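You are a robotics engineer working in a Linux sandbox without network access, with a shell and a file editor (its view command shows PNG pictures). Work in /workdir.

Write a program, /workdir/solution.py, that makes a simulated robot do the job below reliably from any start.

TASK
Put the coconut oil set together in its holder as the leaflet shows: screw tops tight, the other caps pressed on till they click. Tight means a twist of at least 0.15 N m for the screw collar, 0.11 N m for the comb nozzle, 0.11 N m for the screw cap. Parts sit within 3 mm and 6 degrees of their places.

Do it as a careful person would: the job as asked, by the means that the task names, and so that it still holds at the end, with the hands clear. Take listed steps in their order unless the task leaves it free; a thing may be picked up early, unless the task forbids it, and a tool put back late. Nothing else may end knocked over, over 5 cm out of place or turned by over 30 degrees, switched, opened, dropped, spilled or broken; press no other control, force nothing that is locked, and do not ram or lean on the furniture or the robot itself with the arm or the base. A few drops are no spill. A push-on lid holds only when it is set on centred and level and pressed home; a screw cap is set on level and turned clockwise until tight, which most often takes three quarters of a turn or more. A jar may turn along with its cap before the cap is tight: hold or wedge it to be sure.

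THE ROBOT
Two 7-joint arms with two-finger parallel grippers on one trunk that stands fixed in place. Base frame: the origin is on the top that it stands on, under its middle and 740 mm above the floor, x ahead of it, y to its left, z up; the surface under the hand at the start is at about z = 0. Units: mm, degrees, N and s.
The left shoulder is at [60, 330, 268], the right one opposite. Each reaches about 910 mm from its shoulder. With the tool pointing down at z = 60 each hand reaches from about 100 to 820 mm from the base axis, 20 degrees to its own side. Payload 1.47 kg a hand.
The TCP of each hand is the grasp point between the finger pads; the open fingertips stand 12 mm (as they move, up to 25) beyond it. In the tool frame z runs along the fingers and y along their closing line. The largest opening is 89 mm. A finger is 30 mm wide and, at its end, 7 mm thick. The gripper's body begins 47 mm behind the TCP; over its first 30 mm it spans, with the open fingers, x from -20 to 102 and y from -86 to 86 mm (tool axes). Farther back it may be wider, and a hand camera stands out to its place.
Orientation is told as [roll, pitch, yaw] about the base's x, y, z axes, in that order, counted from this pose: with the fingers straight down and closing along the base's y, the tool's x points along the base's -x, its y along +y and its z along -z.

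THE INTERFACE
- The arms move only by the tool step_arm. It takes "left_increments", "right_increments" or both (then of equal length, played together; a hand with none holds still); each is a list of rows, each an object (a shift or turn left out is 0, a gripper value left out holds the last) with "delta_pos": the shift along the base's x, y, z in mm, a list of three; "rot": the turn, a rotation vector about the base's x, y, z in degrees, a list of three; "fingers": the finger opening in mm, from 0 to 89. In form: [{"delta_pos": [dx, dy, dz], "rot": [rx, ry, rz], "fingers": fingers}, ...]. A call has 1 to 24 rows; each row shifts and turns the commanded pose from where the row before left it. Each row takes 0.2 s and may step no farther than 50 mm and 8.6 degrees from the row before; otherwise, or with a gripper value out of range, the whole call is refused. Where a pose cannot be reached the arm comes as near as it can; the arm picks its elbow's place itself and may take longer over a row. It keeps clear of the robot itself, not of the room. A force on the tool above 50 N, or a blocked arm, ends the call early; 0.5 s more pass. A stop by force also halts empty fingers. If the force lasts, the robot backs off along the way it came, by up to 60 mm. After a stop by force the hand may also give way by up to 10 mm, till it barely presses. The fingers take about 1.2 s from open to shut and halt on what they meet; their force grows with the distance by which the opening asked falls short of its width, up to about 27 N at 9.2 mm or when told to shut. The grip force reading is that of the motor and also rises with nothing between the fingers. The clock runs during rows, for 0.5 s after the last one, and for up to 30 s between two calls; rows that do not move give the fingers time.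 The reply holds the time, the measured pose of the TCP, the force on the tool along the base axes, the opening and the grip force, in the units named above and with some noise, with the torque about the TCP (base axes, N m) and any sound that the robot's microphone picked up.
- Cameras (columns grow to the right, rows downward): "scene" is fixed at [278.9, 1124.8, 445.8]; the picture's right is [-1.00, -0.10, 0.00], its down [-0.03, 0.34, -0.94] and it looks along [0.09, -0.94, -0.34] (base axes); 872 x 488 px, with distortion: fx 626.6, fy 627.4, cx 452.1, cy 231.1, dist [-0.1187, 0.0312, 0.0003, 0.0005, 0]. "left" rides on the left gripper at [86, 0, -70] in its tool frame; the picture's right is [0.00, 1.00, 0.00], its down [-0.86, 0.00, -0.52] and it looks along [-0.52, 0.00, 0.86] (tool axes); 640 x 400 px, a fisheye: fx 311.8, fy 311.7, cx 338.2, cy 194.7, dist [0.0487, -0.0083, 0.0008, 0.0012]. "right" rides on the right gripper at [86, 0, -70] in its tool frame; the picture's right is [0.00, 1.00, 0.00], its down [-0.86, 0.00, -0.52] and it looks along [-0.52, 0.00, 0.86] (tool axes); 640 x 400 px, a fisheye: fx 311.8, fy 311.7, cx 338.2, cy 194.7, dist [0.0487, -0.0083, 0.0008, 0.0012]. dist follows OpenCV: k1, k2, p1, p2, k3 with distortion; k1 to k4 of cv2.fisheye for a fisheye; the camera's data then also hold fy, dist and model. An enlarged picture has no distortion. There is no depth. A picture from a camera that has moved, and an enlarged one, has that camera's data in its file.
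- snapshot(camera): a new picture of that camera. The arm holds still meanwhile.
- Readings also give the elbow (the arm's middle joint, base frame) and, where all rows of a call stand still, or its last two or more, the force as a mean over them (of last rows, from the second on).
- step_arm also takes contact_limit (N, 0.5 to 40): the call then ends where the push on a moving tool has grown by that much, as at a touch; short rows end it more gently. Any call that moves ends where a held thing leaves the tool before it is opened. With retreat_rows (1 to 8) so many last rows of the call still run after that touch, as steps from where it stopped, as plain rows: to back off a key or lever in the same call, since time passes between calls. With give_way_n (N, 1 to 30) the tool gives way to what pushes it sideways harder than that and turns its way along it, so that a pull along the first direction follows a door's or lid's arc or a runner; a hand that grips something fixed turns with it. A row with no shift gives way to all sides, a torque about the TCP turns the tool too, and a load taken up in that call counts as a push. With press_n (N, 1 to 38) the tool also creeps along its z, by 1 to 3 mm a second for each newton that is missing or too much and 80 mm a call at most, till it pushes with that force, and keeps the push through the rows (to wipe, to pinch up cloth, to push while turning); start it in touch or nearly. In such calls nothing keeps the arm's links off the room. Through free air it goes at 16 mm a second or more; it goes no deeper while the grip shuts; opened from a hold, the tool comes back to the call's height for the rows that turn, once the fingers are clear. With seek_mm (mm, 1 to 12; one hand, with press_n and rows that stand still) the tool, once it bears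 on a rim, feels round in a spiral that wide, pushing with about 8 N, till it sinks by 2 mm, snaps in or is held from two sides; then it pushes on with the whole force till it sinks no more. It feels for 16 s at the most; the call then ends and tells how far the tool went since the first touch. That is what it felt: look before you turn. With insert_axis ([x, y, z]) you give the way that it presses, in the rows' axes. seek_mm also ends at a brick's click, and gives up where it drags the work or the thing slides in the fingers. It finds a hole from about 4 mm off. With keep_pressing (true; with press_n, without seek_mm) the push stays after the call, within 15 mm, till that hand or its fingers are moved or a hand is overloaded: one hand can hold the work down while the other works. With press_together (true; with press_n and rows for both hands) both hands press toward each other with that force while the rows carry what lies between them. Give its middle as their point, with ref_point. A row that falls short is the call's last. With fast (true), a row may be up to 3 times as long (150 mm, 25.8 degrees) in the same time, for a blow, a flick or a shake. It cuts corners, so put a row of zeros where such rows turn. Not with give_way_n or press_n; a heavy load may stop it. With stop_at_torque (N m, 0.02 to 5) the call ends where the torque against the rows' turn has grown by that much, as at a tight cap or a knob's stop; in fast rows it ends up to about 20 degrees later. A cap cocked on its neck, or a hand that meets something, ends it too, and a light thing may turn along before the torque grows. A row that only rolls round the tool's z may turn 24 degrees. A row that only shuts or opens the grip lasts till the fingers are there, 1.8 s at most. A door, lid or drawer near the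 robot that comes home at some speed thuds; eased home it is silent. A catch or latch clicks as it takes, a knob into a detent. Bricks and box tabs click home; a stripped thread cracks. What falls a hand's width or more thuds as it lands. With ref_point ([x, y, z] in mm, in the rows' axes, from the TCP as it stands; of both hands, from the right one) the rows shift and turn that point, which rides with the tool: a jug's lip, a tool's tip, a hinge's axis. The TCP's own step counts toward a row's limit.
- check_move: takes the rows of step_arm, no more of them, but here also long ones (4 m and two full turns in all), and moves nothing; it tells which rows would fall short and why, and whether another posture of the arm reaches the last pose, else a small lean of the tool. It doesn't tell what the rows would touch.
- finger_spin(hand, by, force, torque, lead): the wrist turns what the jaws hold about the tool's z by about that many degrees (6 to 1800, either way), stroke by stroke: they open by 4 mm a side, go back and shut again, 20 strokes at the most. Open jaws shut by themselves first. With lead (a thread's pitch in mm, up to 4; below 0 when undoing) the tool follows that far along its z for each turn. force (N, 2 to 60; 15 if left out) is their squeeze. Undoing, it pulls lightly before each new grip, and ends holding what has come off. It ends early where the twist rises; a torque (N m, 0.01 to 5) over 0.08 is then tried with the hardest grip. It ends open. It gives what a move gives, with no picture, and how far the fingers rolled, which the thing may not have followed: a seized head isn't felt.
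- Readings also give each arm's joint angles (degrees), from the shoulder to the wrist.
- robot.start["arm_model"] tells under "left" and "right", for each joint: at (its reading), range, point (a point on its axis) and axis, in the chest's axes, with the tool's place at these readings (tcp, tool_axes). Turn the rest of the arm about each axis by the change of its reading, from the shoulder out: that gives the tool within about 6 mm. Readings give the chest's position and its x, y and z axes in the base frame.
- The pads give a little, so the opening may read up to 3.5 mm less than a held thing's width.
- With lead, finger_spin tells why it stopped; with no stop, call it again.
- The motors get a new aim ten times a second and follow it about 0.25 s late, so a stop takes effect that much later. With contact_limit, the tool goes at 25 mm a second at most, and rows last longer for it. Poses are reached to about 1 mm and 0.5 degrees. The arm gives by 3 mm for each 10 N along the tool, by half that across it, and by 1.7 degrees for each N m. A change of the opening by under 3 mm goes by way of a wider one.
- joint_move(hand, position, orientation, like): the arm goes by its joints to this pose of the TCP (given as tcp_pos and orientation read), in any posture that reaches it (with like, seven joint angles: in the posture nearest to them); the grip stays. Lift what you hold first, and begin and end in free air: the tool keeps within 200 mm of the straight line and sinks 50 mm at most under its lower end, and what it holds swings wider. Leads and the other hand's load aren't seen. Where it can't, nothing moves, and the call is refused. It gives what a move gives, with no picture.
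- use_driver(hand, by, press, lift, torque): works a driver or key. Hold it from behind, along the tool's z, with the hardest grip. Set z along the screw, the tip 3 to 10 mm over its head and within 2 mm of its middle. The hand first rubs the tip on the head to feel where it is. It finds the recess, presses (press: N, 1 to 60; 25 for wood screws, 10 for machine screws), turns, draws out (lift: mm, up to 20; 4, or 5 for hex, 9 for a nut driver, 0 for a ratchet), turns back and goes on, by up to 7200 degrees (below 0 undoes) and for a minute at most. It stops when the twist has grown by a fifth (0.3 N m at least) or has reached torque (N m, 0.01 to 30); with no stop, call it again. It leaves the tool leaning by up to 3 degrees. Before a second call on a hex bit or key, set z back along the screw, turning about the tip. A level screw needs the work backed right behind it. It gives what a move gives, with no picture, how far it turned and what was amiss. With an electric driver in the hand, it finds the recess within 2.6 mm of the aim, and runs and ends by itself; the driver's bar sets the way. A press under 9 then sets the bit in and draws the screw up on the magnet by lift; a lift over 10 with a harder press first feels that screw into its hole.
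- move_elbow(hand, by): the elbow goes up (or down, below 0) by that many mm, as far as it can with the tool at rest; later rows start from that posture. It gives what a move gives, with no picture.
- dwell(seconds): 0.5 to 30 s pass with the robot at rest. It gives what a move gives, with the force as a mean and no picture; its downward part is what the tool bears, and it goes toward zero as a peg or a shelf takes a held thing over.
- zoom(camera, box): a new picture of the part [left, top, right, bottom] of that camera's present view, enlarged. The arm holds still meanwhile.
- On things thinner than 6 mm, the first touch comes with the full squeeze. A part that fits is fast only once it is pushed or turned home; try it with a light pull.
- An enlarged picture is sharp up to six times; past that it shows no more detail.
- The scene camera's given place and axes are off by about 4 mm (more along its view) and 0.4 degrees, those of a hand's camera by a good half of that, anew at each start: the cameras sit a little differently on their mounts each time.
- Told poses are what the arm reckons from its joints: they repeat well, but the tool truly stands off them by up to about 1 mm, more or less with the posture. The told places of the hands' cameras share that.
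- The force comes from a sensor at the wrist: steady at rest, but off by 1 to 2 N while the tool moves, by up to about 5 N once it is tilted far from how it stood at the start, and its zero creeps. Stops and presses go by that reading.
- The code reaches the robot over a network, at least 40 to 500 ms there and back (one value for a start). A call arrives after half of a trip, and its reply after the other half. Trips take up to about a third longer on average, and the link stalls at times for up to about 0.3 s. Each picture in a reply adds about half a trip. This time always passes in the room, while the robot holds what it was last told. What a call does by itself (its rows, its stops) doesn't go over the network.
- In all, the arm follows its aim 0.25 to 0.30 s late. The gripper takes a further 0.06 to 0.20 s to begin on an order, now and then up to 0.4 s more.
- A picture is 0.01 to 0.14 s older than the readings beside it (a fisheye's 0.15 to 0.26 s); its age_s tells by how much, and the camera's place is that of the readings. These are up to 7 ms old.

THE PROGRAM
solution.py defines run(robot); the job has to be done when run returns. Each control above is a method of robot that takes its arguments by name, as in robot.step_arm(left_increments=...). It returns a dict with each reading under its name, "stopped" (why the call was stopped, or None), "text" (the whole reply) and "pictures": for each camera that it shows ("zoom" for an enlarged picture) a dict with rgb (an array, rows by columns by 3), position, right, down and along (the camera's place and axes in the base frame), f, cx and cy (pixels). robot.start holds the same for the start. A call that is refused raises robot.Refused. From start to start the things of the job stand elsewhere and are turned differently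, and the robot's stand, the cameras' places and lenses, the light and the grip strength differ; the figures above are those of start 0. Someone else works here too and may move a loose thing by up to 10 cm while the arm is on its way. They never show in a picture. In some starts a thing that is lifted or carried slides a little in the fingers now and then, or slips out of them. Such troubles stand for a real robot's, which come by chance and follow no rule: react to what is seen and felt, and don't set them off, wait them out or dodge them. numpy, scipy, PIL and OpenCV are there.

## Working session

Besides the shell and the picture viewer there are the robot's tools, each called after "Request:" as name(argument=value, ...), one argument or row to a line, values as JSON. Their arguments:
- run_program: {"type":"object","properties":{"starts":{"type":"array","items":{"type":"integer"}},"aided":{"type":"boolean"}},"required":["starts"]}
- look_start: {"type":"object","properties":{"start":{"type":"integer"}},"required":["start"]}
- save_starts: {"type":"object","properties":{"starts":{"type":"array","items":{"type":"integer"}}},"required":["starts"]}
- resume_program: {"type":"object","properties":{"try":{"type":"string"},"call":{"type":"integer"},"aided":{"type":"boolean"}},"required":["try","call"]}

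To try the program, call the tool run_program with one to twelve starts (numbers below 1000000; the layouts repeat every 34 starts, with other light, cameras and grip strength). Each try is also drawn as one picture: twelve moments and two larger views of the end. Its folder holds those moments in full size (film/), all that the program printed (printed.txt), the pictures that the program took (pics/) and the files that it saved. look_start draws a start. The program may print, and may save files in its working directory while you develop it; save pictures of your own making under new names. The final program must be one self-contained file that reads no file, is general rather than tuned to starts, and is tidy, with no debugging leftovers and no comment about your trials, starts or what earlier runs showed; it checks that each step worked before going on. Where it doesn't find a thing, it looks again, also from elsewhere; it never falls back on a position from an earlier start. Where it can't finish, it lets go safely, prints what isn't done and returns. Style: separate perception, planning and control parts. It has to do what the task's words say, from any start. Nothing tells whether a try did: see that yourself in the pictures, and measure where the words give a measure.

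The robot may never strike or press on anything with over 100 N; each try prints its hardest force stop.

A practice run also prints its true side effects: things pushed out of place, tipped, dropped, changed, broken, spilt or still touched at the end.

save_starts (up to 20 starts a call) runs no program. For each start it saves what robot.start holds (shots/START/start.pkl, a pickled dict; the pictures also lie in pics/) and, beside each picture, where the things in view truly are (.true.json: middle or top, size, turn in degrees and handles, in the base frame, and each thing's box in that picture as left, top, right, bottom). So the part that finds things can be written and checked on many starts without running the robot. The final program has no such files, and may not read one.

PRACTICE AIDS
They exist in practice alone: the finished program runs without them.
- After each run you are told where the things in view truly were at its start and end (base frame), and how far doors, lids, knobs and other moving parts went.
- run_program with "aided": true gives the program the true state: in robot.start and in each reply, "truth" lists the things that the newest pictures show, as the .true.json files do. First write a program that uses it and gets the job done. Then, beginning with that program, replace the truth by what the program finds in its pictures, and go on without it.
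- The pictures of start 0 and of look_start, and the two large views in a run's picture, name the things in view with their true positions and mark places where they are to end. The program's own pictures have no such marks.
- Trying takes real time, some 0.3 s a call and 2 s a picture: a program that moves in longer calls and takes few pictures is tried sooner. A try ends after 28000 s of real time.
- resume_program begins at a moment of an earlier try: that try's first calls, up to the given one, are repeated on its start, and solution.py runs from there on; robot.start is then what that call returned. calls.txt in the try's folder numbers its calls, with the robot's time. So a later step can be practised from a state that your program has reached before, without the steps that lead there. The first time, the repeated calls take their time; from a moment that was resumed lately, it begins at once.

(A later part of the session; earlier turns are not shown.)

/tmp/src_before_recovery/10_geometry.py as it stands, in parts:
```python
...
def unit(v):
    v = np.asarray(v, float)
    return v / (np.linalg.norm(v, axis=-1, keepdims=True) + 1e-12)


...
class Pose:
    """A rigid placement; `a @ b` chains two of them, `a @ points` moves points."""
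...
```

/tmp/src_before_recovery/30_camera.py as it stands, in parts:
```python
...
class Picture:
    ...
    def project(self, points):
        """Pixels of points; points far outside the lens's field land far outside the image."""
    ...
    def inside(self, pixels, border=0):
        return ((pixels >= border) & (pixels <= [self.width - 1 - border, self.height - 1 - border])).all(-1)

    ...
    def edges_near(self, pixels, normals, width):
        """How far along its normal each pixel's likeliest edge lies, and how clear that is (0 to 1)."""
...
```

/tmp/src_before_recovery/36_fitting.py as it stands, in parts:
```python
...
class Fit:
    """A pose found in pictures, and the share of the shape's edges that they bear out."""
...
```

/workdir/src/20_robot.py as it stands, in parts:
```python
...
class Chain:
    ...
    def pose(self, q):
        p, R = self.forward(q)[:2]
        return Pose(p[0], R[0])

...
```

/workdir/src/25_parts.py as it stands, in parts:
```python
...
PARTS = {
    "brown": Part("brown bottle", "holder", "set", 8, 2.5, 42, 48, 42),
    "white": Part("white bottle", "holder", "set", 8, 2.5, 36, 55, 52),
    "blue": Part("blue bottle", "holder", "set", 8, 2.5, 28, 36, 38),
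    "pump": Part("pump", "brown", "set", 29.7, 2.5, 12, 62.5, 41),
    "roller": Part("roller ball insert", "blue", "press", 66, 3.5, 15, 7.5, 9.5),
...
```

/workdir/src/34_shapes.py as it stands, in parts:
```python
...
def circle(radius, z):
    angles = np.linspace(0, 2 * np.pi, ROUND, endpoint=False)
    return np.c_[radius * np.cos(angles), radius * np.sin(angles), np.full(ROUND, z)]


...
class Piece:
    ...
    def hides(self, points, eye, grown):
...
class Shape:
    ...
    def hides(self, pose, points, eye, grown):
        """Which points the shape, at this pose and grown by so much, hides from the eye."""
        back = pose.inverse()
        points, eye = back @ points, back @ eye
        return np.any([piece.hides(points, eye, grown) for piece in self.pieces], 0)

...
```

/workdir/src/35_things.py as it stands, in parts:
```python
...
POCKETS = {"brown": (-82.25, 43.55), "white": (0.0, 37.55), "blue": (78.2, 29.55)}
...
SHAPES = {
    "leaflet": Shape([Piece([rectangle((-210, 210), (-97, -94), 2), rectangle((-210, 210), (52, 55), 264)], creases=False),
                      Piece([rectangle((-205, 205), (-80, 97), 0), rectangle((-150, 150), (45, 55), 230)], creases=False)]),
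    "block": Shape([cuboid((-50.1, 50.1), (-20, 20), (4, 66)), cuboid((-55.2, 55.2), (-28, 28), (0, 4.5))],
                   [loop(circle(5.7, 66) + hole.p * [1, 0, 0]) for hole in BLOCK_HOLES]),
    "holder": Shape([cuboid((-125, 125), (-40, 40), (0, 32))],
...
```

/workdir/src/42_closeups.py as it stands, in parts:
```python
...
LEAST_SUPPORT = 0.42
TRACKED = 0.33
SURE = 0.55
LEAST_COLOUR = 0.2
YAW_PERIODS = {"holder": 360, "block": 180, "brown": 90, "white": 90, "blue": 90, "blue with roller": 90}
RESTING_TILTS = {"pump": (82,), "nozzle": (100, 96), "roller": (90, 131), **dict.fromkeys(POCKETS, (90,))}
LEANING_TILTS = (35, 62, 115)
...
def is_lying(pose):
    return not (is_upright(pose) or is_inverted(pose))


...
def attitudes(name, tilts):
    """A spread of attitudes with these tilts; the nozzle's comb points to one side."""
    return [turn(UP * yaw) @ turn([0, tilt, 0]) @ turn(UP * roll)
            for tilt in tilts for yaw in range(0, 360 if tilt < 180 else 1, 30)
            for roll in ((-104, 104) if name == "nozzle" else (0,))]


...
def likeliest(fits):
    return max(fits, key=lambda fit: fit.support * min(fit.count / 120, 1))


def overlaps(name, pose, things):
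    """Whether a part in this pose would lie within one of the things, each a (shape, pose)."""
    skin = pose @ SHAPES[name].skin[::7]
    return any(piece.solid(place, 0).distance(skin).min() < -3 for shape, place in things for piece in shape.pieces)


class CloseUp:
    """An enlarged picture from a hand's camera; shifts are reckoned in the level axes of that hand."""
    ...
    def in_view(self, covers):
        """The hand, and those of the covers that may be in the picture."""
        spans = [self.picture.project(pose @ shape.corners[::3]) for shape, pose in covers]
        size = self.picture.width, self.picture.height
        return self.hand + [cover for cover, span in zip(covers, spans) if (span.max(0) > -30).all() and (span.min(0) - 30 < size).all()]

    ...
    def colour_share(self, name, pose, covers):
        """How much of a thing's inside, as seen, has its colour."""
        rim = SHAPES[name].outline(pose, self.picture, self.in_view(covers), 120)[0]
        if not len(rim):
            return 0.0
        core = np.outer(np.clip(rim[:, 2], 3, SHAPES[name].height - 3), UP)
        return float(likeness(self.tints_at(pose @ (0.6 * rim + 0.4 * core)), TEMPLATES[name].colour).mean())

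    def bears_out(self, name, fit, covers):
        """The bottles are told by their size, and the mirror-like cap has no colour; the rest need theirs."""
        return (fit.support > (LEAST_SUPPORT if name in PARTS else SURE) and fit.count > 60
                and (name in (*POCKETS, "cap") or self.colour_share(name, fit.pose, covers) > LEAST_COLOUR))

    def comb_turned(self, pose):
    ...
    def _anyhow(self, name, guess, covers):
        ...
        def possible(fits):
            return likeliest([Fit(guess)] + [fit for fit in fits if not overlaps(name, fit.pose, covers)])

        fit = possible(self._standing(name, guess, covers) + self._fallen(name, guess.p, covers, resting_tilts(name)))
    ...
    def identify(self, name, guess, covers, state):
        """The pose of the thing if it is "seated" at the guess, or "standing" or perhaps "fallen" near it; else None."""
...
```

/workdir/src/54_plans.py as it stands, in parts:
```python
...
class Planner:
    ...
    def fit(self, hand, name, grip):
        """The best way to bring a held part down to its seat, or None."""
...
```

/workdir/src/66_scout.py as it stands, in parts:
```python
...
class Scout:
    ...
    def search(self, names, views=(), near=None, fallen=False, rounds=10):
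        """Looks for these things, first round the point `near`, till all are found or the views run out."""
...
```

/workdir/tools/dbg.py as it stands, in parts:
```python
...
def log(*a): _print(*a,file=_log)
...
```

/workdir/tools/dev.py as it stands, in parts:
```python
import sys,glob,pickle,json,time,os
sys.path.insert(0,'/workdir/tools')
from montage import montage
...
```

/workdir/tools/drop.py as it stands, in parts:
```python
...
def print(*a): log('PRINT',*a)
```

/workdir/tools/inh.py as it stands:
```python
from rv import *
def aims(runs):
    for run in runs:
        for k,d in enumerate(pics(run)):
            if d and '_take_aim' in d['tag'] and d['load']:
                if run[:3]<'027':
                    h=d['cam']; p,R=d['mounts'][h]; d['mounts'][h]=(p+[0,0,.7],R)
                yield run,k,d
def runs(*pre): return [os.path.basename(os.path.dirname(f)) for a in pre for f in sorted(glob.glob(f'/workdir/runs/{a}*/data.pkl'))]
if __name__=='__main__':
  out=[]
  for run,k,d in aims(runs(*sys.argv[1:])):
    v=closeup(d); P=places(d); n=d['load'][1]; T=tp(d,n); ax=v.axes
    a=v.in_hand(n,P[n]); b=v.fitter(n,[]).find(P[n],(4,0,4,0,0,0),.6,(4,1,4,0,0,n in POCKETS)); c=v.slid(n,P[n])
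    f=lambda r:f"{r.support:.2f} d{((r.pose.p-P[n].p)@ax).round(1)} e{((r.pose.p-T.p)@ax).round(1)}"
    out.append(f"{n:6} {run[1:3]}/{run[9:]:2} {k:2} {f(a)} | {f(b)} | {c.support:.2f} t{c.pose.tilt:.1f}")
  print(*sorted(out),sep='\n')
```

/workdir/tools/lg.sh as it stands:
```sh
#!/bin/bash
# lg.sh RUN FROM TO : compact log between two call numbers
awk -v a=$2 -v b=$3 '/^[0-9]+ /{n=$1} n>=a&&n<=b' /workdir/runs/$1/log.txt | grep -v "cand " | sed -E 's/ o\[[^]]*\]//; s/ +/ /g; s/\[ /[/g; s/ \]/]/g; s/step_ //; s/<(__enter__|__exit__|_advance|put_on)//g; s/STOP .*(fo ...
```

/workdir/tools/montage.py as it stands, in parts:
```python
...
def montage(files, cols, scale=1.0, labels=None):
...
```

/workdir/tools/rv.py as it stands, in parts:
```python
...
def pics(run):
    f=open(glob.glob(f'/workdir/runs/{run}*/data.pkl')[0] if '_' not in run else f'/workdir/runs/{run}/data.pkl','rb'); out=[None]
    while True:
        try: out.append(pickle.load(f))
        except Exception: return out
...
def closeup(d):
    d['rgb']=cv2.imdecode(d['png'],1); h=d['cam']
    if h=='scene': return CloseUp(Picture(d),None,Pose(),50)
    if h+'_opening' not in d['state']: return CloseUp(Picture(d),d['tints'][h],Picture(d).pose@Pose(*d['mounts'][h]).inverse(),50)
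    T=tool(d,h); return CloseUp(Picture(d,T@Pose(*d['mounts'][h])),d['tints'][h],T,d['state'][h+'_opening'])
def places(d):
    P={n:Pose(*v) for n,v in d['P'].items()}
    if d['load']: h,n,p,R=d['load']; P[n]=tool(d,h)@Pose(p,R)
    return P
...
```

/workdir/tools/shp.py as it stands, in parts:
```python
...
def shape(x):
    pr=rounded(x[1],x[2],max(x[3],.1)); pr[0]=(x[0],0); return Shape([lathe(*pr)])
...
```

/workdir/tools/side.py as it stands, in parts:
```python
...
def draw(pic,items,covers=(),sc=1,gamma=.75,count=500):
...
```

View /workdir/view/a.png

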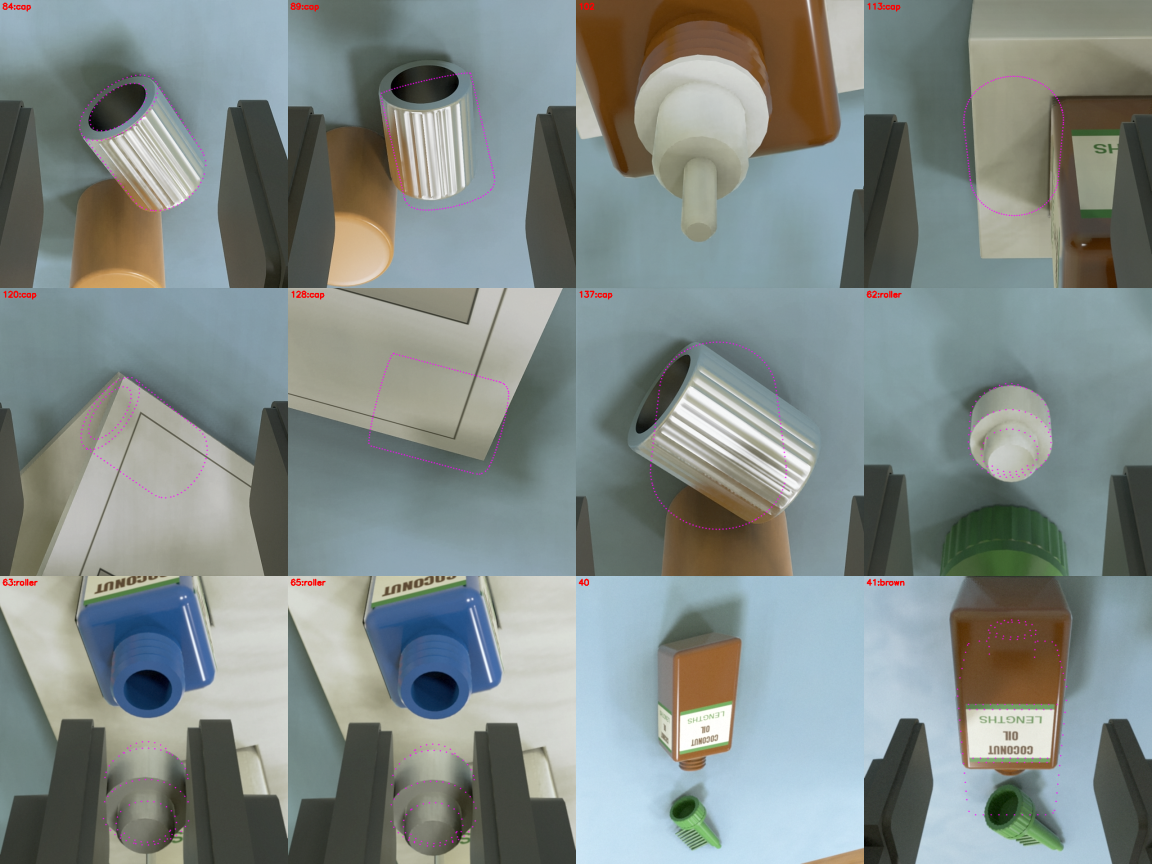

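```bash
cd /workdir && cat src/35_things.py src/25_parts.py src/32_colours.py
```

```text
@functools.lru_cache(maxsize=64)
def finger_shape(opening):
    """The fingers' ends as the hand camera sees them, in the tool frame."""
    tip, half, pieces = np.sqrt(55.9 ** 2 - (opening / 2 - 8.5) ** 2) - 30.2, opening / 2, []
    for side in (-1, 1):
        for width, end, layer, chamfer in ((15.7, -2.0, (0.13, 2.2), 2.75), (16.4, -0.73, (2.1, 6.9), 2.75),
                                           (8.3, -12.44, (6.0, 13.87), 0.01)):
            y = sorted(side * (half + v) for v in layer)
            pieces.append(Piece([rectangle((-x, x), y, tip + z) for x, z in
                                 ((width, -38), (width, end - chamfer), (width - chamfer, end))], creases=False))
    return Shape(pieces)


@functools.lru_cache(maxsize=64)
def knuckle_shape(opening):
    """What else of the gripper hides things from the hand camera, in the tool frame."""
    tip, half = fingertip(opening), opening / 2
    pieces = [cuboid((-21, 21), (-52, 52), (-130, PALM + 1))]
    for side in (-1, 1):
        spans = ((-75, (8, 90)), (tip - 58, (max(half - 16, 4), half + 36)), (tip - 37, (half, half + 20)))
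        pieces.append(Piece([rectangle((-17, 18), sorted(side * v for v in y), z) for z, y in spans[::2]]))
    return Shape(pieces)


def hand_covers(tool, opening):
    """The parts of a hand that hide things from its own camera, each with its pose."""
    return [(finger_shape(round(opening, 1)), tool), (knuckle_shape(round(opening, 1)), tool)]


def outlines_of(covers):
    return [pose @ piece.rings.reshape(-1, 3) for shape, pose in covers for piece in shape.pieces]


def bottle_shape(width, shoulder, neck, bore, label):
    half, top, bend = width / 2, shoulder + 14, 3.9
    rings = [(bend * np.sin(a), bend - bend * np.cos(a)) for a in np.linspace(0.2, np.pi / 2, 4)]
    rings += [(r, shoulder - z) for r, z in rings[::-1]]
    body = Piece([rectangle(*[(bend - r - half, half + r - bend)] * 2, z, r) for r, z in rings])
    reach, low = label
    stripes = [(turn(UP * a) @ [[half + 0.3] * 2, [-reach, reach], [low + z] * 2]).T for a in range(0, 360, 90)
               for z in (0, 2.4, 27.6, 30)]
    return Shape([body, lathe((neck, shoulder - 1), (neck, top))],
                 [loop(circle(bore, top))] + [(ends, unit(ends.sum(0) * [1, 1, 0])) for ends in stripes])


def rounded(radius, height, rounding):
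    """The profile of a cylinder whose top edge is rounded."""
    return [(radius, 0)] + [(radius - rounding * (1 - np.cos(a)), height - rounding * (1 - np.sin(a)))
                            for a in np.linspace(0, np.pi / 2, 5)]


def mouth(radius):
    """The rim of the opening in a part's underside."""
    return loop(circle(radius, 0), -UP)


CAP_MOUTHS = {"cap": 8.5, "tip": 3.2, "button": 2.3, "hood": 10.7}
POCKETS = {"brown": (-82.25, 43.55), "white": (0.0, 37.55), "blue": (78.2, 29.55)}
BLOCK_HOLES = (Pose((-26, 0, 8)), Pose((26, 0, 8)))
SHAPES = {
    "leaflet": Shape([Piece([rectangle((-210, 210), (-97, -94), 2), rectangle((-210, 210), (52, 55), 264)], creases=False),
                      Piece([rectangle((-205, 205), (-80, 97), 0), rectangle((-150, 150), (45, 55), 230)], creases=False)]),
    "block": Shape([cuboid((-50.1, 50.1), (-20, 20), (4, 66)), cuboid((-55.2, 55.2), (-28, 28), (0, 4.5))],
                   [loop(circle(5.7, 66) + hole.p * [1, 0, 0]) for hole in BLOCK_HOLES]),
    "holder": Shape([cuboid((-125, 125), (-40, 40), (0, 32))],
                    [loop(rectangle((x - w / 2, x + w / 2), (-w / 2, w / 2), 32)) for x, w in POCKETS.values()]),
    "brown": bottle_shape(42, 74, 9.35, 7.15, (17, 36.8)),
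    "white": bottle_shape(36, 84, 9.35, 7.15, (14.5, 46.8)),
    "blue": bottle_shape(28, 58, 7.35, 5.15, (11.4, 23.8)),
    "pump": Shape([lathe((1.55, 0), (1.55, 33)), lathe((1.55, 32), (4.45, 38), (4.45, 58)), lathe((9.55, 58), (9.55, 59.5)),
                   lathe((6.2, 59), (5.3, 71.5)), lathe((2, 71), (2, 82.4), (1.4, 83))]),
    "roller": Shape([lathe((3.9, 0), (4.75, 0.85), (4.75, 6.5)), lathe((7.42, 6), (7.42, 14.1), (5.0, 16.6)),
                     lathe((5, 15), (4.3, 16.6), (2.5, 18.3), (0.5, 19))]),
    "collar": Shape([lathe((13.1, 0), (13.1, 14.9)), lathe((10.55, 14), (10.55, 19.9), (9.57, 21))],
                    [loop(circle(6.87, 21)), mouth(10.6)]),
    "nozzle": Shape([lathe((13.48, 0), (13.48, 13.9), (5.45, 19.85)), lathe((5.45, 19.8), (4.5, 62)),
                     lathe((2.8, 61), (2.8, 70.5), (1.85, 72)), cuboid((4, 20.5), (-0.7, 0.7), (24.5, 56), creases=False)],
                    [mouth(10.6)]),
    "cap": Shape([lathe(*rounded(11.7, 29.6, 2.6))], [mouth(CAP_MOUTHS["cap"])]),
    "tip": Shape([lathe(*rounded(6.42, 15.85, 1.8))], [mouth(CAP_MOUTHS["tip"])]),
    "button": Shape([lathe(*rounded(7.9, 15.75, 1.1))], [mouth(CAP_MOUTHS["button"])]),
    "hood": Shape([lathe(*rounded(13.2, 34.2, 1.15))], [mouth(CAP_MOUTHS["hood"])]),
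}
SHAPES["blue with roller"] = SHAPES["blue"].topped(SHAPES["roller"], PARTS["roller"].seat)


# ======================================================================================
# The set
# ======================================================================================

class Part(NamedTuple):
    """One part of the set. Heights count from a part's foot, along its axis."""

    title: str
    onto: str           # what it is fitted to
    how: str            # "set", "press" or "screw"
    seat: float         # the height of its foot over that thing's foot when it is home
    travel: float       # how far above its seat it may first bear, once it has found its way
    width: float        # between the fingers
    reach: float        # the height that the fingertips go down to
    waist: float        # the height at which it is gripped when it lies
    twist: float = 0.0  # what counts as tight, in N m


PARTS = {
    "brown": Part("brown bottle", "holder", "set", 8, 2.5, 42, 48, 42),
    "white": Part("white bottle", "holder", "set", 8, 2.5, 36, 55, 52),
    "blue": Part("blue bottle", "holder", "set", 8, 2.5, 28, 36, 38),
    "pump": Part("pump", "brown", "set", 29.7, 2.5, 12, 62.5, 41),
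    "roller": Part("roller ball insert", "blue", "press", 66, 3.5, 15, 7.5, 9.5),
    "cap": Part("screw cap", "blue", "screw", 60.3, 9.0, 23, 8, 21, 0.11),
    "collar": Part("screw collar", "brown", "screw", 76.5, 9.0, 27, 3, 9, 0.15),
    "nozzle": Part("comb nozzle", "white", "screw", 87, 9.0, 27, 4, 6, 0.11),
    "tip": Part("tip cap", "nozzle", "press", 62, 4.0, 13, 3, 9),
    "button": Part("pump button", "pump", "press", 75.5, 4.0, 16, 3, 9),
    "hood": Part("pump hood", "collar", "press", 15.5, 3.0, 26, 12, 25),
}


def log_tints(rgb):
    """Blueness, greenness and lightness, on a logarithmic scale."""
    red, green, blue = np.moveaxis(np.log(rgb.astype(np.float32) + 6), -1, 0)
    return np.stack([blue - red, green - (red + blue) / 2, (red + green + blue) / 3], -1)


def tints(rgb):
    return log_tints(cv2.GaussianBlur(rgb.astype(np.float32), (0, 0), 0.8))


def table_tint(rgb):
    """The tint of the table, which is the bluest large area in a wide view."""
    pixels = tints(rgb)[::4, ::4].reshape(-1, 3)
    pixels = pixels[pixels[:, 2] > np.percentile(pixels[:, 2], 80) - 0.9]
    tint = np.median(pixels[pixels[:, 0] > np.percentile(pixels[:, 0], 92) - 0.1], 0)
    for _ in range(3):
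        tint = np.median(pixels[np.abs(pixels[:, 0] - tint[0]) < 0.09], 0)
    return tint


COLOURS = {
    "table": ((-0.13, 0.18), (-0.07, 0.07), (-0.75, 1.0)),
    "pale": ((-0.56, -0.19), (-0.11, 0.08), (-0.45, 1.2)),
    "dark": ((-0.5, -0.05), (-0.1, 0.1), (-3.0, -0.6)),
    "brown": ((-1.2, -0.45), (-0.15, 0.06), (-1.4, -0.3)),
    "blue": ((0.15, 1.2), (-0.15, 0.07), (-1.4, -0.25)),
    "green": ((-0.8, -0.15), (0.22, 0.9), (-1.6, 0.0)),
    "red": ((-2.0, -0.7), (-0.9, -0.2), (-1.5, 0.2)),
    "gold": ((-2.2, -0.6), (0.14, 0.5), (-1.6, 0.4)),
    "orange": ((-1.6, -0.9), (-0.04, 0.15), (-1.0, 0.3)),
    "wood": ((-1.3, -0.65), (0.02, 0.22), (-0.8, 0.6)),
}
COLOUR_EDGES = np.array([0.08, 0.05, 0.2], np.float32)


def likeness(relative_tints, colour):
    """How well tints, less the table's, match a colour: 1 within its ranges, fading to 0 beyond them."""
    low, high = np.array(COLOURS[colour], np.float32).T
    return np.clip(np.minimum(relative_tints - low, high - relative_tints) / COLOUR_EDGES + 0.5, 0, 1).prod(-1)
```

```bash
cd /workdir && W=150 tools/lg.sh 034_start30 318 400 | grep -v "cand\|joint\|_standing\|_fallen\|snaps\|False\|_close_up\|_hovering\|fingers<take" | cut -c1-150 | head -30;  W=150 tools/lg.sh 034_start30 666 720 | grep -v "cand\|joint\|_standing\|_fallen\|snaps\|False\|_close_up\|_hovering\|fingers<take" | cut -c1-150 | head -20;  W=150 tools/lg.sh 034_start13 855 915 | grep -v "cand\|joint\|_standing\|_fallen\|snaps\|False\|_close_up\|_hovering\|fingers<take" | cut -c1-150 | head -20
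```

```text
PRINT DROP cap [250.2 165.7 160.5]
PRINT screw cap: dropped
319 602s l fingers<check_load p[250.2 165.7 160.5] F[0.5 0.1 0.2] Mz 0.01 w 50.1
 bears cap identify<_examine<search True sup 0.89/137 col 1.00 tilt 29 at[343.8 -79.4 5.6] true[83.8 -245.4 -26.4]
345 0s zoom r look<_look_at<_aim_at pic92
 fit cap track<_aim_at<_grip sup 0.65/49 d[-4.6 -1.4 0.] r[-0. 0. -3.1] true[-186.9 183.1 -26.4]
PRINT screw cap: it stands otherwise than it seemed from afar
350 0s zoom r look<_look_at<_aim_at pic93
 fit cap track<_aim_at<_grip sup 0.97/31 d[-3.4 -1.5 0.] r[-0. -0. -0.8] true[-148.3 216.3 -26.4]
351 669s r line<_grip<take p[338.2 -79.9 33.6] F[0.5 0.3 -0.4] Mz -0.03 w 69.2
 TRUTH moved leaflet [540. 4. 133.] -> [571. 4. 133.] [0.0, 265.0] -134.0
352 672s r fingers<_grip<take p[337.7 -80.1 33.6] F[-0.9 0.3 2.9] Mz -0.03 w 0.0 STOP left the tool
353 674s r fingers<_grip<take p[337.7 -79.9 33.7] F[0.3 0.2 -0.4] Mz -0.02 w 69.5
PRINT screw cap: the fingers did not get it
 bears cap identify<_examine<search True sup 0.60/212 col 0.57 tilt 0 at[291.1 221.1 32.] true[31.1 55.1 -0.]
381 0s zoom r look<_look_at<_aim_at pic114
 fit cap track<_aim_at<_grip sup 0.32/153 d[-5.7 -6.2 0.] r[0. 0. 0.] true[57.6 -5.5 -0.]
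PRINT screw cap: it is not where it was
 bears cap identify<_examine<search True sup 0.52/300 col 1.00 tilt 58 at[750.5 105.7 9.9] true[490.5 -60.3 -22.1]
PRINT screw cap: no arm can get at it
 bears cap identify<_examine<search True sup 0.52/300 col 1.00 tilt 59 at[750.4 105.8 10.] true[490.4 -60.2 -22.]
PRINT screw cap: no arm can get at it
 bears cap identify<_examine<search True sup 0.53/300 col 1.00 tilt 57 at[750.5 105.9 9.8] true[490.5 -60.1 -22.2]
PRINT screw cap: no arm can get at it
PRINT DROP button [171.8 84. 150.3]
PRINT pump button: dropped
667 1264s l fingers<check_load p[171.8 84. 150.2] F[0.4 0. 0.1] Mz 0.00 w 50.4
 bears button identify<_examine<search True sup 0.80/273 col 0.82 tilt 90 at[189.2 258.4 7.9] true[7.2 -4.6 10.9]
677 0s zoom r look<_look_at<_aim_at pic189
 fit button track<_aim_at<_grip sup 0.95/78 d[-2.4 -0.7 0.] r[-0. -0. -1.2] true[5.7 -3.6 10.9]
678 1283s r line<_grip<take p[181.2 267.7 59.] F[-0.1 -0.8 2.] Mz 0.00 w 29.6 STOP force on the tool changed
PRINT pump button: the right arm was stopped on its way
 bears button identify<_examine<search True sup 0.87/196 col 0.88 tilt 90 at[176.2 268. 7.9] true[-5.8 5. 10.9]
688 0s zoom r look<_look_at<_aim_at pic194
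 fit button track<_aim_at<_grip sup 0.60/147 d[-0.5 0.5 0.] r[0. 0. 0.1] true[-4.6 6.9 10.9]
689 1302s r line<_grip<take p[180.7 263.4 26.5] F[0.9 -0.7 -0.7] Mz -0.01 w 61.6
690 1304s r fingers<_grip<take p[180.7 263.4 26.5] F[0.9 -0.7 -0.7] Mz 0.00 w 20.8
695 1320s r _lower<set_down p[319.5 11.9 25.9] F[0.9 -0.6 -0.1] Mz 0.01 w 20.8 STOP force on the tool changed
696 1321s r bear<_release<set_down p[319.5 11.9 25.9] F[0.8 -0.7 -0.2] Mz 0.00 w 20.8
697 1322s r fingers<_release<set_down p[319.5 11.9 25.9] F[1. -0.5 -0.5] Mz -0.01 w 32.4
 TRUTH moved button [317. 13. 8.] -> [275. -51. 8.] [-3.0, 19.0] -34.0
704 0s zoom r look<_look_at<_aim_at pic195
 fit button track<_aim_at<_grip sup 0.02/171 d[-17.5 -16.4 0.] r[-0. -0. -2.3] true[-85.7 -9.5 10.9]
PRINT pump button: it is not where it was
855 2024s r line<_bring_home<fit p[309.8 228.5 135.4] F[-0.1 0.9 0.7] Mz 0.02 w 27.5
856 0s zoom r look<_look_at<_inspect pic582
 fit roller seated<_inspect<_bring_home sup 0.65/189 d[0.5 -0.2 0.7] r[0. 0. 0.] true[0.2 -0.1 0.7]
863 0s zoom r look<_look_at<_aim_at pic583
 fit cap track<_aim_at<_grip sup 0.55/300 d[-2. -0.6 0.] r[0. 0. 0.] true[-0.9 -0.4 0.]
864 2041s r line<_grip<take p[64.9 83.4 70.1] F[-0.2 1.1 1.2] Mz 0.09 w 36.3 STOP force on the tool changed
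PRINT screw cap: the right arm was stopped on its way
870 0s zoom r look<_look_at<_aim_at pic584
 fit cap track<_aim_at<_grip sup 0.60/300 d[-0.6 0.5 0.] r[0. 0. 0.] true[0.4 0.9 0.]
871 2057s r line<_grip<take p[65. 83.1 70.] F[-0.6 1. 1.8] Mz 0.06 w 36.3 STOP force on the tool changed
PRINT screw cap: the right arm was stopped on its way
877 0s zoom r look<_look_at<_aim_at pic585
 fit cap track<_aim_at<_grip sup 0.57/300 d[-0.9 0.8 0.] r[0. 0. 0.] true[-1.3 -0.1 0.]
878 2073s r line<_grip<take p[64.5 83.4 69.3] F[-0.7 0.7 1.6] Mz 0.07 w 36.3 STOP force on the tool changed
PRINT screw cap: the right arm was stopped on its way
884 0s zoom r look<_look_at<_aim_at pic586
 fit cap track<_aim_at<_grip sup 0.57/300 d[-1.1 0.6 0.] r[0. 0. 0.] true[0.2 0.7 0.]
885 2088s r line<_grip<take p[65.3 83. 70.1] F[-0.6 1. 1.1] Mz 0.08 w 36.3 STOP force on the tool changed
PRINT screw cap: the right arm was stopped on its way
892 0s zoom r look<_look_at<_aim_at pic587
```

```bash
cd /workdir && cat src/30_camera.py | sed -n 1,110p; sed -n 60,118p src/34_shapes.py; ls runs; du -sh runs
```

```text
# ======================================================================================
# Perception: pictures
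# ======================================================================================

class Picture:
    """An image with its camera's pose and lens."""

    def __init__(self, data, pose=None):
        self.rgb = np.ascontiguousarray(data["rgb"][..., :3])
        self.height, self.width = self.rgb.shape[:2]
        told = Rotation.from_matrix(np.transpose([data["right"], data["down"], data["along"]])).as_matrix()
        self.pose = pose or Pose(data["position"], told)
        self.focus = np.array([data["f"], data.get("fy", data["f"])])
        self.dist = np.array(data["dist"], float) if data.get("dist") is not None else None
        self.centre = np.array([data["cx"], data["cy"]]) - (0.0 if self.dist is None else 0.5)
        self.fisheye = data.get("model") == "fisheye"
        self.spread_edges = {}

    def moved(self, pose):
        """The same camera somewhere else."""
        other = copy.copy(self)
        other.pose = pose
        return other

    def forget_edges(self):
        self.spread_edges = {}
        for name in ("slopes", "directed_edges"):
            self.__dict__.pop(name, None)

    def project(self, points):
        """Pixels of points; points far outside the lens's field land far outside the image."""
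        x, y, z = np.moveaxis((np.asarray(points, float) - self.pose.p) @ self.pose.R, -1, 0)
        off = np.hypot(x, y) + 1e-9
        angle = np.arctan2(off, z)
        if self.fisheye:
            near = np.minimum(angle, 1.4)
            radius = angle * (1 + np.polyval(np.r_[self.dist[3::-1], 0], near ** 2))
        else:
            radius = np.tan(np.minimum(angle, 1.5))
            if self.dist is not None:
                radius = radius * (1 + np.polyval([self.dist[4], self.dist[1], self.dist[0], 0], np.minimum(radius, 1) ** 2))
        return np.stack([x, y], -1) * (radius / off)[..., None] * self.focus + self.centre

    def rays(self, pixels):
        """Unit directions of pixels."""
        flat = (np.asarray(pixels, float) - self.centre) / self.focus
        radius = np.linalg.norm(flat, axis=-1, keepdims=True) + 1e-9
        angles = np.linspace(0, 1.4 if self.fisheye else 1.3, 1500)
        table = (self.project(self.pose @ np.c_[np.sin(angles), 0 * angles, np.cos(angles)])[:, 0]
                 - self.centre[0]) / self.focus[0]
        angle = np.interp(radius, table, angles)
        return np.concatenate([flat / radius * np.sin(angle), np.cos(angle)], -1) @ self.pose.R.T

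    def inside(self, pixels, border=0):
        return ((pixels >= border) & (pixels <= [self.width - 1 - border, self.height - 1 - border])).all(-1)

    def box_round(self, points, most=6.0):
        """The part of the view to enlarge so as to see these points."""
        pixels = self.project(points)
        size = np.array([self.width, self.height], float)
        half = np.maximum((pixels.max(0) - pixels.min(0)) / 2, size / most / 2)
        middle = (pixels.max(0) + pixels.min(0)) / 2
        low, high = np.clip(middle - half, 0, size - 8), np.clip(middle + half, 8, size)
        return [int(round(v)) for v in (*low, *high)]

    def slopes(self):
        """Colour gradients along the columns and rows, in units of what makes a clear edge."""
        smooth = cv2.GaussianBlur(np.sqrt(self.rgb.astype(np.float32) + 12), (0, 0), 1.0)
        slopes = [cv2.Sobel(smooth, cv2.CV_32F, *order, ksize=1) for order in ((1, 0), (0, 1))]
        grain = np.median(np.linalg.norm(np.dstack(slopes), axis=2))
        return [slope / (0.1 + 2 * grain) for slope in slopes]

    def edges_near(self, pixels, normals, width):
        """How far along its normal each pixel's likeliest edge lies, and how clear that is (0 to 1)."""
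        steps = np.arange(-np.ceil(2.5 * width), np.ceil(2.5 * width) + 1)
        tangents = normals[:, ::-1] * [1, -1]
        spots = (pixels[:, None, None] + steps[:, None, None] * normals[:, None, None]
                 + np.array([-2, 0, 2])[:, None] * tangents[:, None, None]).astype(np.float32).reshape(len(pixels), -1, 2)
        dx, dy = (cv2.remap(slope, spots, None, cv2.INTER_LINEAR).reshape(len(pixels), -1, 3, 3).mean(2) for slope in self.slopes)
        across, along = (np.linalg.norm(dx * v[:, :1, None] + dy * v[:, 1:, None], axis=2) for v in (normals, tangents))
        before, here, after = across[:, :-2], across[:, 1:-1], across[:, 2:]
        clear = np.maximum(here - 2 * along[:, 1:-1], 0) * ((here >= before) & (here > after))
        offsets = steps[1:-1] + 0.5 * (after - before) / np.maximum(2 * here - before - after, 1e-6)
        best = np.argmax(np.sqrt(clear) * np.exp(-(steps[1:-1] / width) ** 2 / 2), 1)[:, None]
        clear, offsets = (np.take_along_axis(v, best, 1)[:, 0] for v in (clear, offsets))
        return np.where(clear > 0, offsets, 0), clear ** 2 / (clear ** 2 + 1)

    def directed_edges(self):
        """The clearness of edges, sorted into eight directions."""
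        dx, dy = self.slopes
        xx, yy, xy = (cv2.blur((a * b).sum(2), (3, 3)) for a, b in ((dx, dx), (dy, dy), (dx, dy)))
        power, angle = np.hypot(xx - yy, 2 * xy), np.arctan2(2 * xy, xx - yy)
        clear = power / (power + 4)
        return [clear * np.exp(4 * (np.cos(angle - k * np.pi / 4) - 1)).astype(np.float32) for k in range(8)]

    def edginess(self, pixels, normals, blur):
        """How clear an edge with these normals runs within `blur` pixels of each pixel."""
        shrink = max(1, int(blur / 2))
        if (shrink, round(blur / shrink)) not in self.spread_edges:
            size = shrink * round(blur / shrink) | 1
            maps = [cv2.dilate(edges, np.ones((size, size)))[::shrink, ::shrink] for edges in self.directed_edges]
            maps = [cv2.GaussianBlur(m, (0, 0), 0.8) - 0.6 * cv2.GaussianBlur(m, (0, 0), 6) for m in maps]
            self.spread_edges[shrink, round(blur / shrink)] = np.pad(maps, ((0, 0), (1, 1), (1, 1)))
        maps = self.spread_edges[shrink, round(blur / shrink)]
        spots = np.clip(pixels / shrink + 1.5, 0, np.array(maps.shape[:0:-1]) - 1).astype(int)
        return maps[np.round(heading(normals) / 22.5).astype(int) % 8, spots[..., 1], spots[..., 0]]
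    def hides(self, points, eye, grown):
        hidden = segment_distance(self.middle, points, eye) < self.reach + 2 * max(grown, 0)
        outside = points[hidden] @ self.normals.T - self.offsets - grown
        change = (eye - points[hidden]) @ self.normals.T
        crossing = -outside / np.where(np.abs(change) < 1e-9, 1e-9, change)
        enters = np.where(change < 0, crossing, 0).max(1, initial=0)
        hidden[hidden] = enters < np.where(change >= 0, crossing, 1).min(1, initial=1)
        return hidden


class Shape:
    """Convex pieces, and lines that lie on their faces: (corners, the face's normal) each."""

    def __init__(self, pieces, lines=()):
        self.pieces, self.lines = pieces, lines
        marks = [np.stack(np.broadcast_arrays(corners[:-1], corners[1:], normal, normal), 1) for corners, normal in lines]
        self.edges = np.concatenate([piece.edges for piece in pieces] + marks)
        self.sharp = np.concatenate([piece.sharp for piece in pieces] + [np.ones(len(m), bool) for m in marks])
        self.corners = np.vstack([piece.rings.reshape(-1, 3) for piece in pieces])
        self.middle = (self.corners.max(0) + self.corners.min(0)) / 2
        self.height = self.corners[:, 2].max()

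    def skin(self):
        """Points all over the surface."""
        return np.linspace(self.edges[:, 0], self.edges[:, 1], 9).reshape(-1, 3)

    def topped(self, other, height):
        """This shape with another one standing on it."""
        return Shape(self.pieces + [Piece(piece.rings + UP * height) for piece in other.pieces], self.lines)

    def hides(self, pose, points, eye, grown):
        """Which points the shape, at this pose and grown by so much, hides from the eye."""
        back = pose.inverse()
        points, eye = back @ points, back @ eye
        return np.any([piece.hides(points, eye, grown) for piece in self.pieces], 0)

    def outline(self, pose, picture, covers=(), count=300):
        """Points on the edges that the picture should show, and the edges' directions, in the shape's frame."""
        eye = pose.inverse() @ picture.pose.p
        a, b, one, other = np.moveaxis(self.edges, 1, 0)
        sight = unit(eye - a)
        facing = np.stack([(one * sight).sum(1), (other * sight).sum(1)])
        shown = (facing.prod(0) < 0) | (self.sharp & (facing.min(0) > 0.08))
        a, b = a[shown], b[shown]
        lengths = np.r_[0, np.cumsum(np.linalg.norm(np.cross(b - a, sight[shown]), axis=1) / np.linalg.norm(eye - a, axis=1))]
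        at = np.interp((np.arange(8 * count) + 0.5) / (8 * count) * lengths[-1], lengths, np.arange(len(lengths)))
        index = np.minimum(at.astype(int), len(a) - 1)
        points = a[index] + (at - index)[:, None] * (b - a)[index]
        seen = np.flatnonzero(picture.inside(picture.project(pose @ points), 3))
        seen = seen[np.linspace(0, len(seen) - 1, min(len(seen), count)).astype(int)]
        seen = seen[~self.hides(Pose(), points[seen], eye, -0.1)]
        for shape, place in covers:
            seen = seen[~shape.hides(place, pose @ points[seen], picture.pose.p, 0.3)]
        return points[seen], unit(b - a)[index[seen]]


def loop(corners, normal=UP):
    return np.vstack([corners, corners[:1]]), np.array(normal, float)
003_start1
004_start1
005_start1
006_start1
007_start20
008_start1
009_start1
010_start1
011_start1
012_start9
013_start3
014_start0
014_start12
014_start20
014_start9
015_start0
015_start14
016_start0
017_start0
018_start0
019_start0
020_start0
021_start0
022_start0
022_start3
023_start0
023_start14
024_start0
024_start1
024_start2
024_start3
024_start5
024_start6
025_start1
025_start10
025_start11
025_start12
025_start13
025_start7
025_start8
025_start9
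026_start13
027_start11
027_start13
027_start15
027_start18
027_start22
027_start25
027_start27
027_start9
028_start25
029_start11
029_start16
029_start17
029_start19
029_start20
029_start21
029_start25
029_start27
030_start23
030_start24
030_start26
030_start28
030_start29
030_start30
030_start31
030_start32
031_start23
032_start30
033_start23
033_start24
033_start26
033_start28
033_start29
033_start30
033_start31
033_start32
034_start13
034_start2
034_start23
034_start24
034_start27
034_start30
034_start33
034_start9
6.3G	runs
```

```bash
cd /workdir && python3 - <<'E'
import sys
sys.path.insert(0,'/workdir/tools'); from ed import *
p='src/42_closeups.py'
sub(p,'''    def bears_out(self, name, fit, covers):
        """The bottles are told by their size, and the mirror-like cap has no colour; the rest need theirs."""
        return (fit.support > (LEAST_SUPPORT if name in PARTS else SURE) and fit.count > 60
                and (name in (*POCKETS, "cap") or self.colour_share(name, fit.pose, covers) > LEAST_COLOUR))
''','''    def ribbed_share(self, pose, covers):
        """How much of the screw cap's side, as seen, has ribs that run along its axis."""
        picture, eye = self.picture, self.picture.pose.p
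        points = pose @ np.vstack([circle(11.7, z) for z in range(6, 25, 3)])
        outward = unit(np.cross(np.cross(pose.R[:, 2], points - pose.p), pose.R[:, 2]))
        points = points[((outward * unit(eye - points)).sum(1) > 0.25) & picture.inside(picture.project(points), 3)]
        points = points[~np.any([shape.hides(place, points, eye, 0) for shape, place in self.in_view(covers)], 0)]
        if len(points) < 10:
            return 0.0
        pixels = picture.project(points)
        across = unit(picture.project(points + pose.R[:, 2]) - pixels)[:, ::-1] * [1, -1]
        return float(picture.edges_near(pixels, across, 0.5 * picture.focus[0] / np.linalg.norm(pose.p - eye))[1].mean())

    def bears_out(self, name, fit, covers):
        """The bottles are told by their size and the mirror-like cap by its ribs; the rest need their colours."""
        if fit.support <= (LEAST_SUPPORT if name in PARTS else SURE) or fit.count <= 60:
            return False
        if name == "cap":
            return self.ribbed_share(fit.pose, covers) > LEAST_RIBS
        return name in POCKETS or self.colour_share(name, fit.pose, covers) > LEAST_COLOUR
''')
sub(p,'LEAST_COLOUR = 0.2\n','LEAST_COLOUR = 0.2\nLEAST_RIBS = 0.0\n')
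E
cat > tools/ribs.py <<'E'
from inh import *
import re
last=[None]; _b=CloseUp.bears_out
def wb(s,n,f,c): last[0]=f; return _b(s,n,f,c)
CloseUp.bears_out=wb
good=[];bad=[]
for run in runs(*sys.argv[1:]):
    todo=[];k=None
    for l in open(f'/workdir/runs/{run}/log.txt'):
        m=re.search(r' pic(\d+)',l)
        if m: k=int(m[1])
        m=re.search(r'bears cap \S+ True .*tilt (\d+) at\[([^\]]*)\] true\[([^\]]*)\]',l)
        if m: todo.append((k,int(m[1]),np.array(m[2].split(),float),np.array(m[3].split(),float)))
    if not todo: continue
    D=pics(run)
    for k,t,at,e in todo[:7]:
        d=D[k]; v=closeup(d); cov=[(SHAPES[m],p) for m,p in places(d).items() if m!='cap']
        v.identify('cap',Pose(np.r_[at[:2],32*(at[2]>28)]),cov,'standing' if t==0 else 'fallen'); f=last[0]
        if f.support<.42: continue
        err=np.linalg.norm(f.pose@SHAPES['cap'].middle-d['T']['cap']['centre']) if 'cap' in d['T'] else -1
        ang=np.degrees(np.arccos(abs(unit(v.picture.pose.p-f.pose.p)@f.pose.R[:,2])))
        (good if err<12 else bad).append(f"{v.ribbed_share(f.pose,cov):.2f}(a{ang:.0f},{v.picture.focus[0]/np.linalg.norm(v.picture.pose.p-f.pose.p):.1f},{run[1:3]}/{run[9:]}/{k})")
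print('GOOD',len(good),*sorted(good)[:22]); print('BAD',*sorted(bad))
E
cd tools; (timeout 570 python3 ribs.py 024 027 029 030 > /tmp/r1.txt 2>&1 & timeout 570 python3 ribs.py 033 034 >/tmp/r2.txt 2>&1; wait); cat /tmp/r1.txt /tmp/r2.txt
```

```text
GOOD 37 0.00(a12,3.7,27/9/12) 0.00(a15,4.1,24/2/19) 0.00(a4,4.0,30/32/19) 0.00(a5,3.9,29/16/17) 0.00(a7,4.3,27/27/18) 0.00(a8,4.1,30/31/15) 0.00(a9,4.0,29/20/17) 0.08(a36,3.3,29/21/17) 0.09(a27,3.0,29/19/16) 0.10(a17,3.4,30/26/17) 0.12(a21,5.4,29/11/55) 0.12(a26,4.6,27/13/48) 0.15(a20,3.6,30/23/15) 0.16(a16,5.3,29/27/18) 0.16(a41,3.7,27/13/25) 0.17(a45,1.3,24/1/14) 0.18(a45,3.3,29/11/30) 0.21(a16,4.9,27/22/23) 0.21(a23,5.2,24/0/44) 0.21(a28,5.0,24/5/21) 0.21(a45,3.3,27/11/31) 0.22(a17,3.5,24/0/15)
BAD 0.19(a54,3.0,30/32/156)
GOOD 25 0.00(a10,5.1,33/30/69) 0.00(a12,3.7,34/9/12) 0.00(a15,4.1,34/2/19) 0.00(a4,4.0,33/32/21) 0.00(a8,4.1,33/31/15) 0.00(a85,1.4,34/33/101) 0.08(a17,3.4,33/26/17) 0.08(a44,4.8,34/13/591) 0.13(a20,3.6,34/23/15) 0.14(a20,3.6,33/23/15) 0.16(a41,3.8,34/13/29) 0.18(a16,5.4,34/27/21) 0.25(a31,5.0,34/30/21) 0.27(a31,5.0,33/30/20) 0.33(a17,3.7,33/29/26) 0.34(a27,3.8,34/33/21) 0.36(a30,3.7,33/24/16) 0.37(a20,4.0,33/28/20) 0.37(a30,3.7,34/24/16) 0.67(a58,5.7,33/30/74) 0.85(a89,5.7,33/32/65) 0.89(a74,5.7,33/23/71)
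BAD 0.15(a79,3.0,34/30/91) 0.16(a54,2.6,34/30/113) 0.16(a90,4.3,34/13/621) 0.18(a86,2.9,34/30/121) 0.18(a87,2.9,34/30/125) 0.21(a90,4.1,34/33/112) 0.22(a85,2.9,34/30/133) 0.23(a85,2.9,34/30/129) 0.58(a79,5.3,34/13/610) 0.63(a80,5.8,34/13/614)
```

```bash
cd /workdir && python3 - <<'E'
import sys
sys.path.insert(0,'/workdir/tools'); from ed import *
p='src/42_closeups.py'
sub(p,'''            return self.ribbed_share(fit.pose, covers) > LEAST_RIBS
''','''            return not is_lying(fit.pose) or self.ribbed_share(fit.pose, covers) > LEAST_RIBS
''')
sub(p,'LEAST_RIBS = 0.0\n','LEAST_RIBS = 0.35\n')
sub(p,'''"""The bottles are told by their size and the mirror-like cap by its ribs; the rest need their colours."""''','''"""The bottles are told by their size and the mirror-like cap, where it lies, by its ribs; the rest need their colours."""''')
# inverted roller and bottles
sub(p,'''"roller": (90, 131), **dict.fromkeys(POCKETS, (90,))}''','''"roller": (90, 131, 180)}''')
sub(p,'''for yaw in range(0, 360 if tilt < 180 else 1, 30)''','''for yaw in range(0, 360 if tilt < 180 else YAW_PERIODS.get(name, 1), 30)''')
sub(p,'''            return likeliest([Fit(guess)] + [fit for fit in fits if not overlaps(name, fit.pose, covers)])
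''','''            return likeliest([Fit(guess)] + [fit for fit in fits if fit.weight > BEYOND_DOUBT or not overlaps(name, fit.pose, covers)])
''')
sub(p,'SURE = 0.55\n','SURE = 0.55\nBEYOND_DOUBT = 95.0\n')
E
cat > /tmp/t.py <<'E'
import sys; sys.path.insert(0,'/workdir/tools')
from inh import *
last=[None]; _b=CloseUp.bears_out
def wb(s,n,f,c): last[0]=f; return _b(s,n,f,c)
CloseUp.bears_out=wb
ims=[];labs=[]
for run,k,n,g in [('034_start2',61,'roller',None),('034_start2',62,'roller',None),('034_start13',40,'brown',None),('034_start13',34,'brown',None),('034_start13',43,'brown',None),('030_start31',61,'nozzle',None),('033_start23',35,'brown',None),('034_start33',84,'cap',None),('034_start33',137,'cap',None),('034_start33',136,'cap',None),('034_start13',610,'cap',None),('034_start33',88,'cap',None)]:
    d=pics(run)[k]; v=closeup(d); cov=[(SHAPES[m],p) for m,p in places(d).items() if m!=n]
    c=np.array(d['T'][n]['centre']); P=v.identify(n,Pose(np.r_[c[:2]+[3,-2],0]),cov,'fallen'); f=last[0]
    print(run,k,n,P is not None,f'{f.support:.2f}/{f.count} t{f.pose.tilt:.0f}',(f.pose@SHAPES[n].middle-c).round(1),n=='cap' and round(v.ribbed_share(f.pose,cov),2))
    ims.append(draw(v.picture,[(SHAPES[n],f.pose)],v.hand,count=150)); labs.append(f'{run[9:]}/{k}')
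cv2.imwrite('/workdir/view/a.png',montage(ims,4,.4,labs))
E
rm -f view/a.png; cd tools; python3 /tmp/t.py
```

```text
034_start2 61 roller True 0.70/213 t180 [ 0.5 -0.1 -0.5] False
034_start2 62 roller True 0.75/203 t180 [ 0.3 -0.2 -0.5] False
034_start13 40 brown True 0.74/250 t90 [-1.4 -0.6  0. ] False
034_start13 34 brown True 0.65/238 t89 [-0.6 -0.8  0.7] False
034_start13 43 brown True 0.76/249 t180 [-0.1 -0.8 -0. ] False
030_start31 61 nozzle False 0.00/0 t0 [ 6.5 -2.   1. ] False
033_start23 35 brown True 0.81/269 t90 [0.6 0.6 0. ] False
034_start33 84 cap True 0.69/300 t90 [-0.9  0.  -0.3] 0.93
034_start33 137 cap True 0.73/271 t90 [-0.8 -0.5  0.7] 0.86
034_start33 136 cap True 0.65/265 t90 [-1.  -1.2  0.7] 0.95
034_start13 610 cap False 0.16/300 t90 [10.3 11.8 -3.3] 0.18
034_start33 88 cap True 0.70/269 t90 [-0.5 -0.9  0.7] 0.95
```

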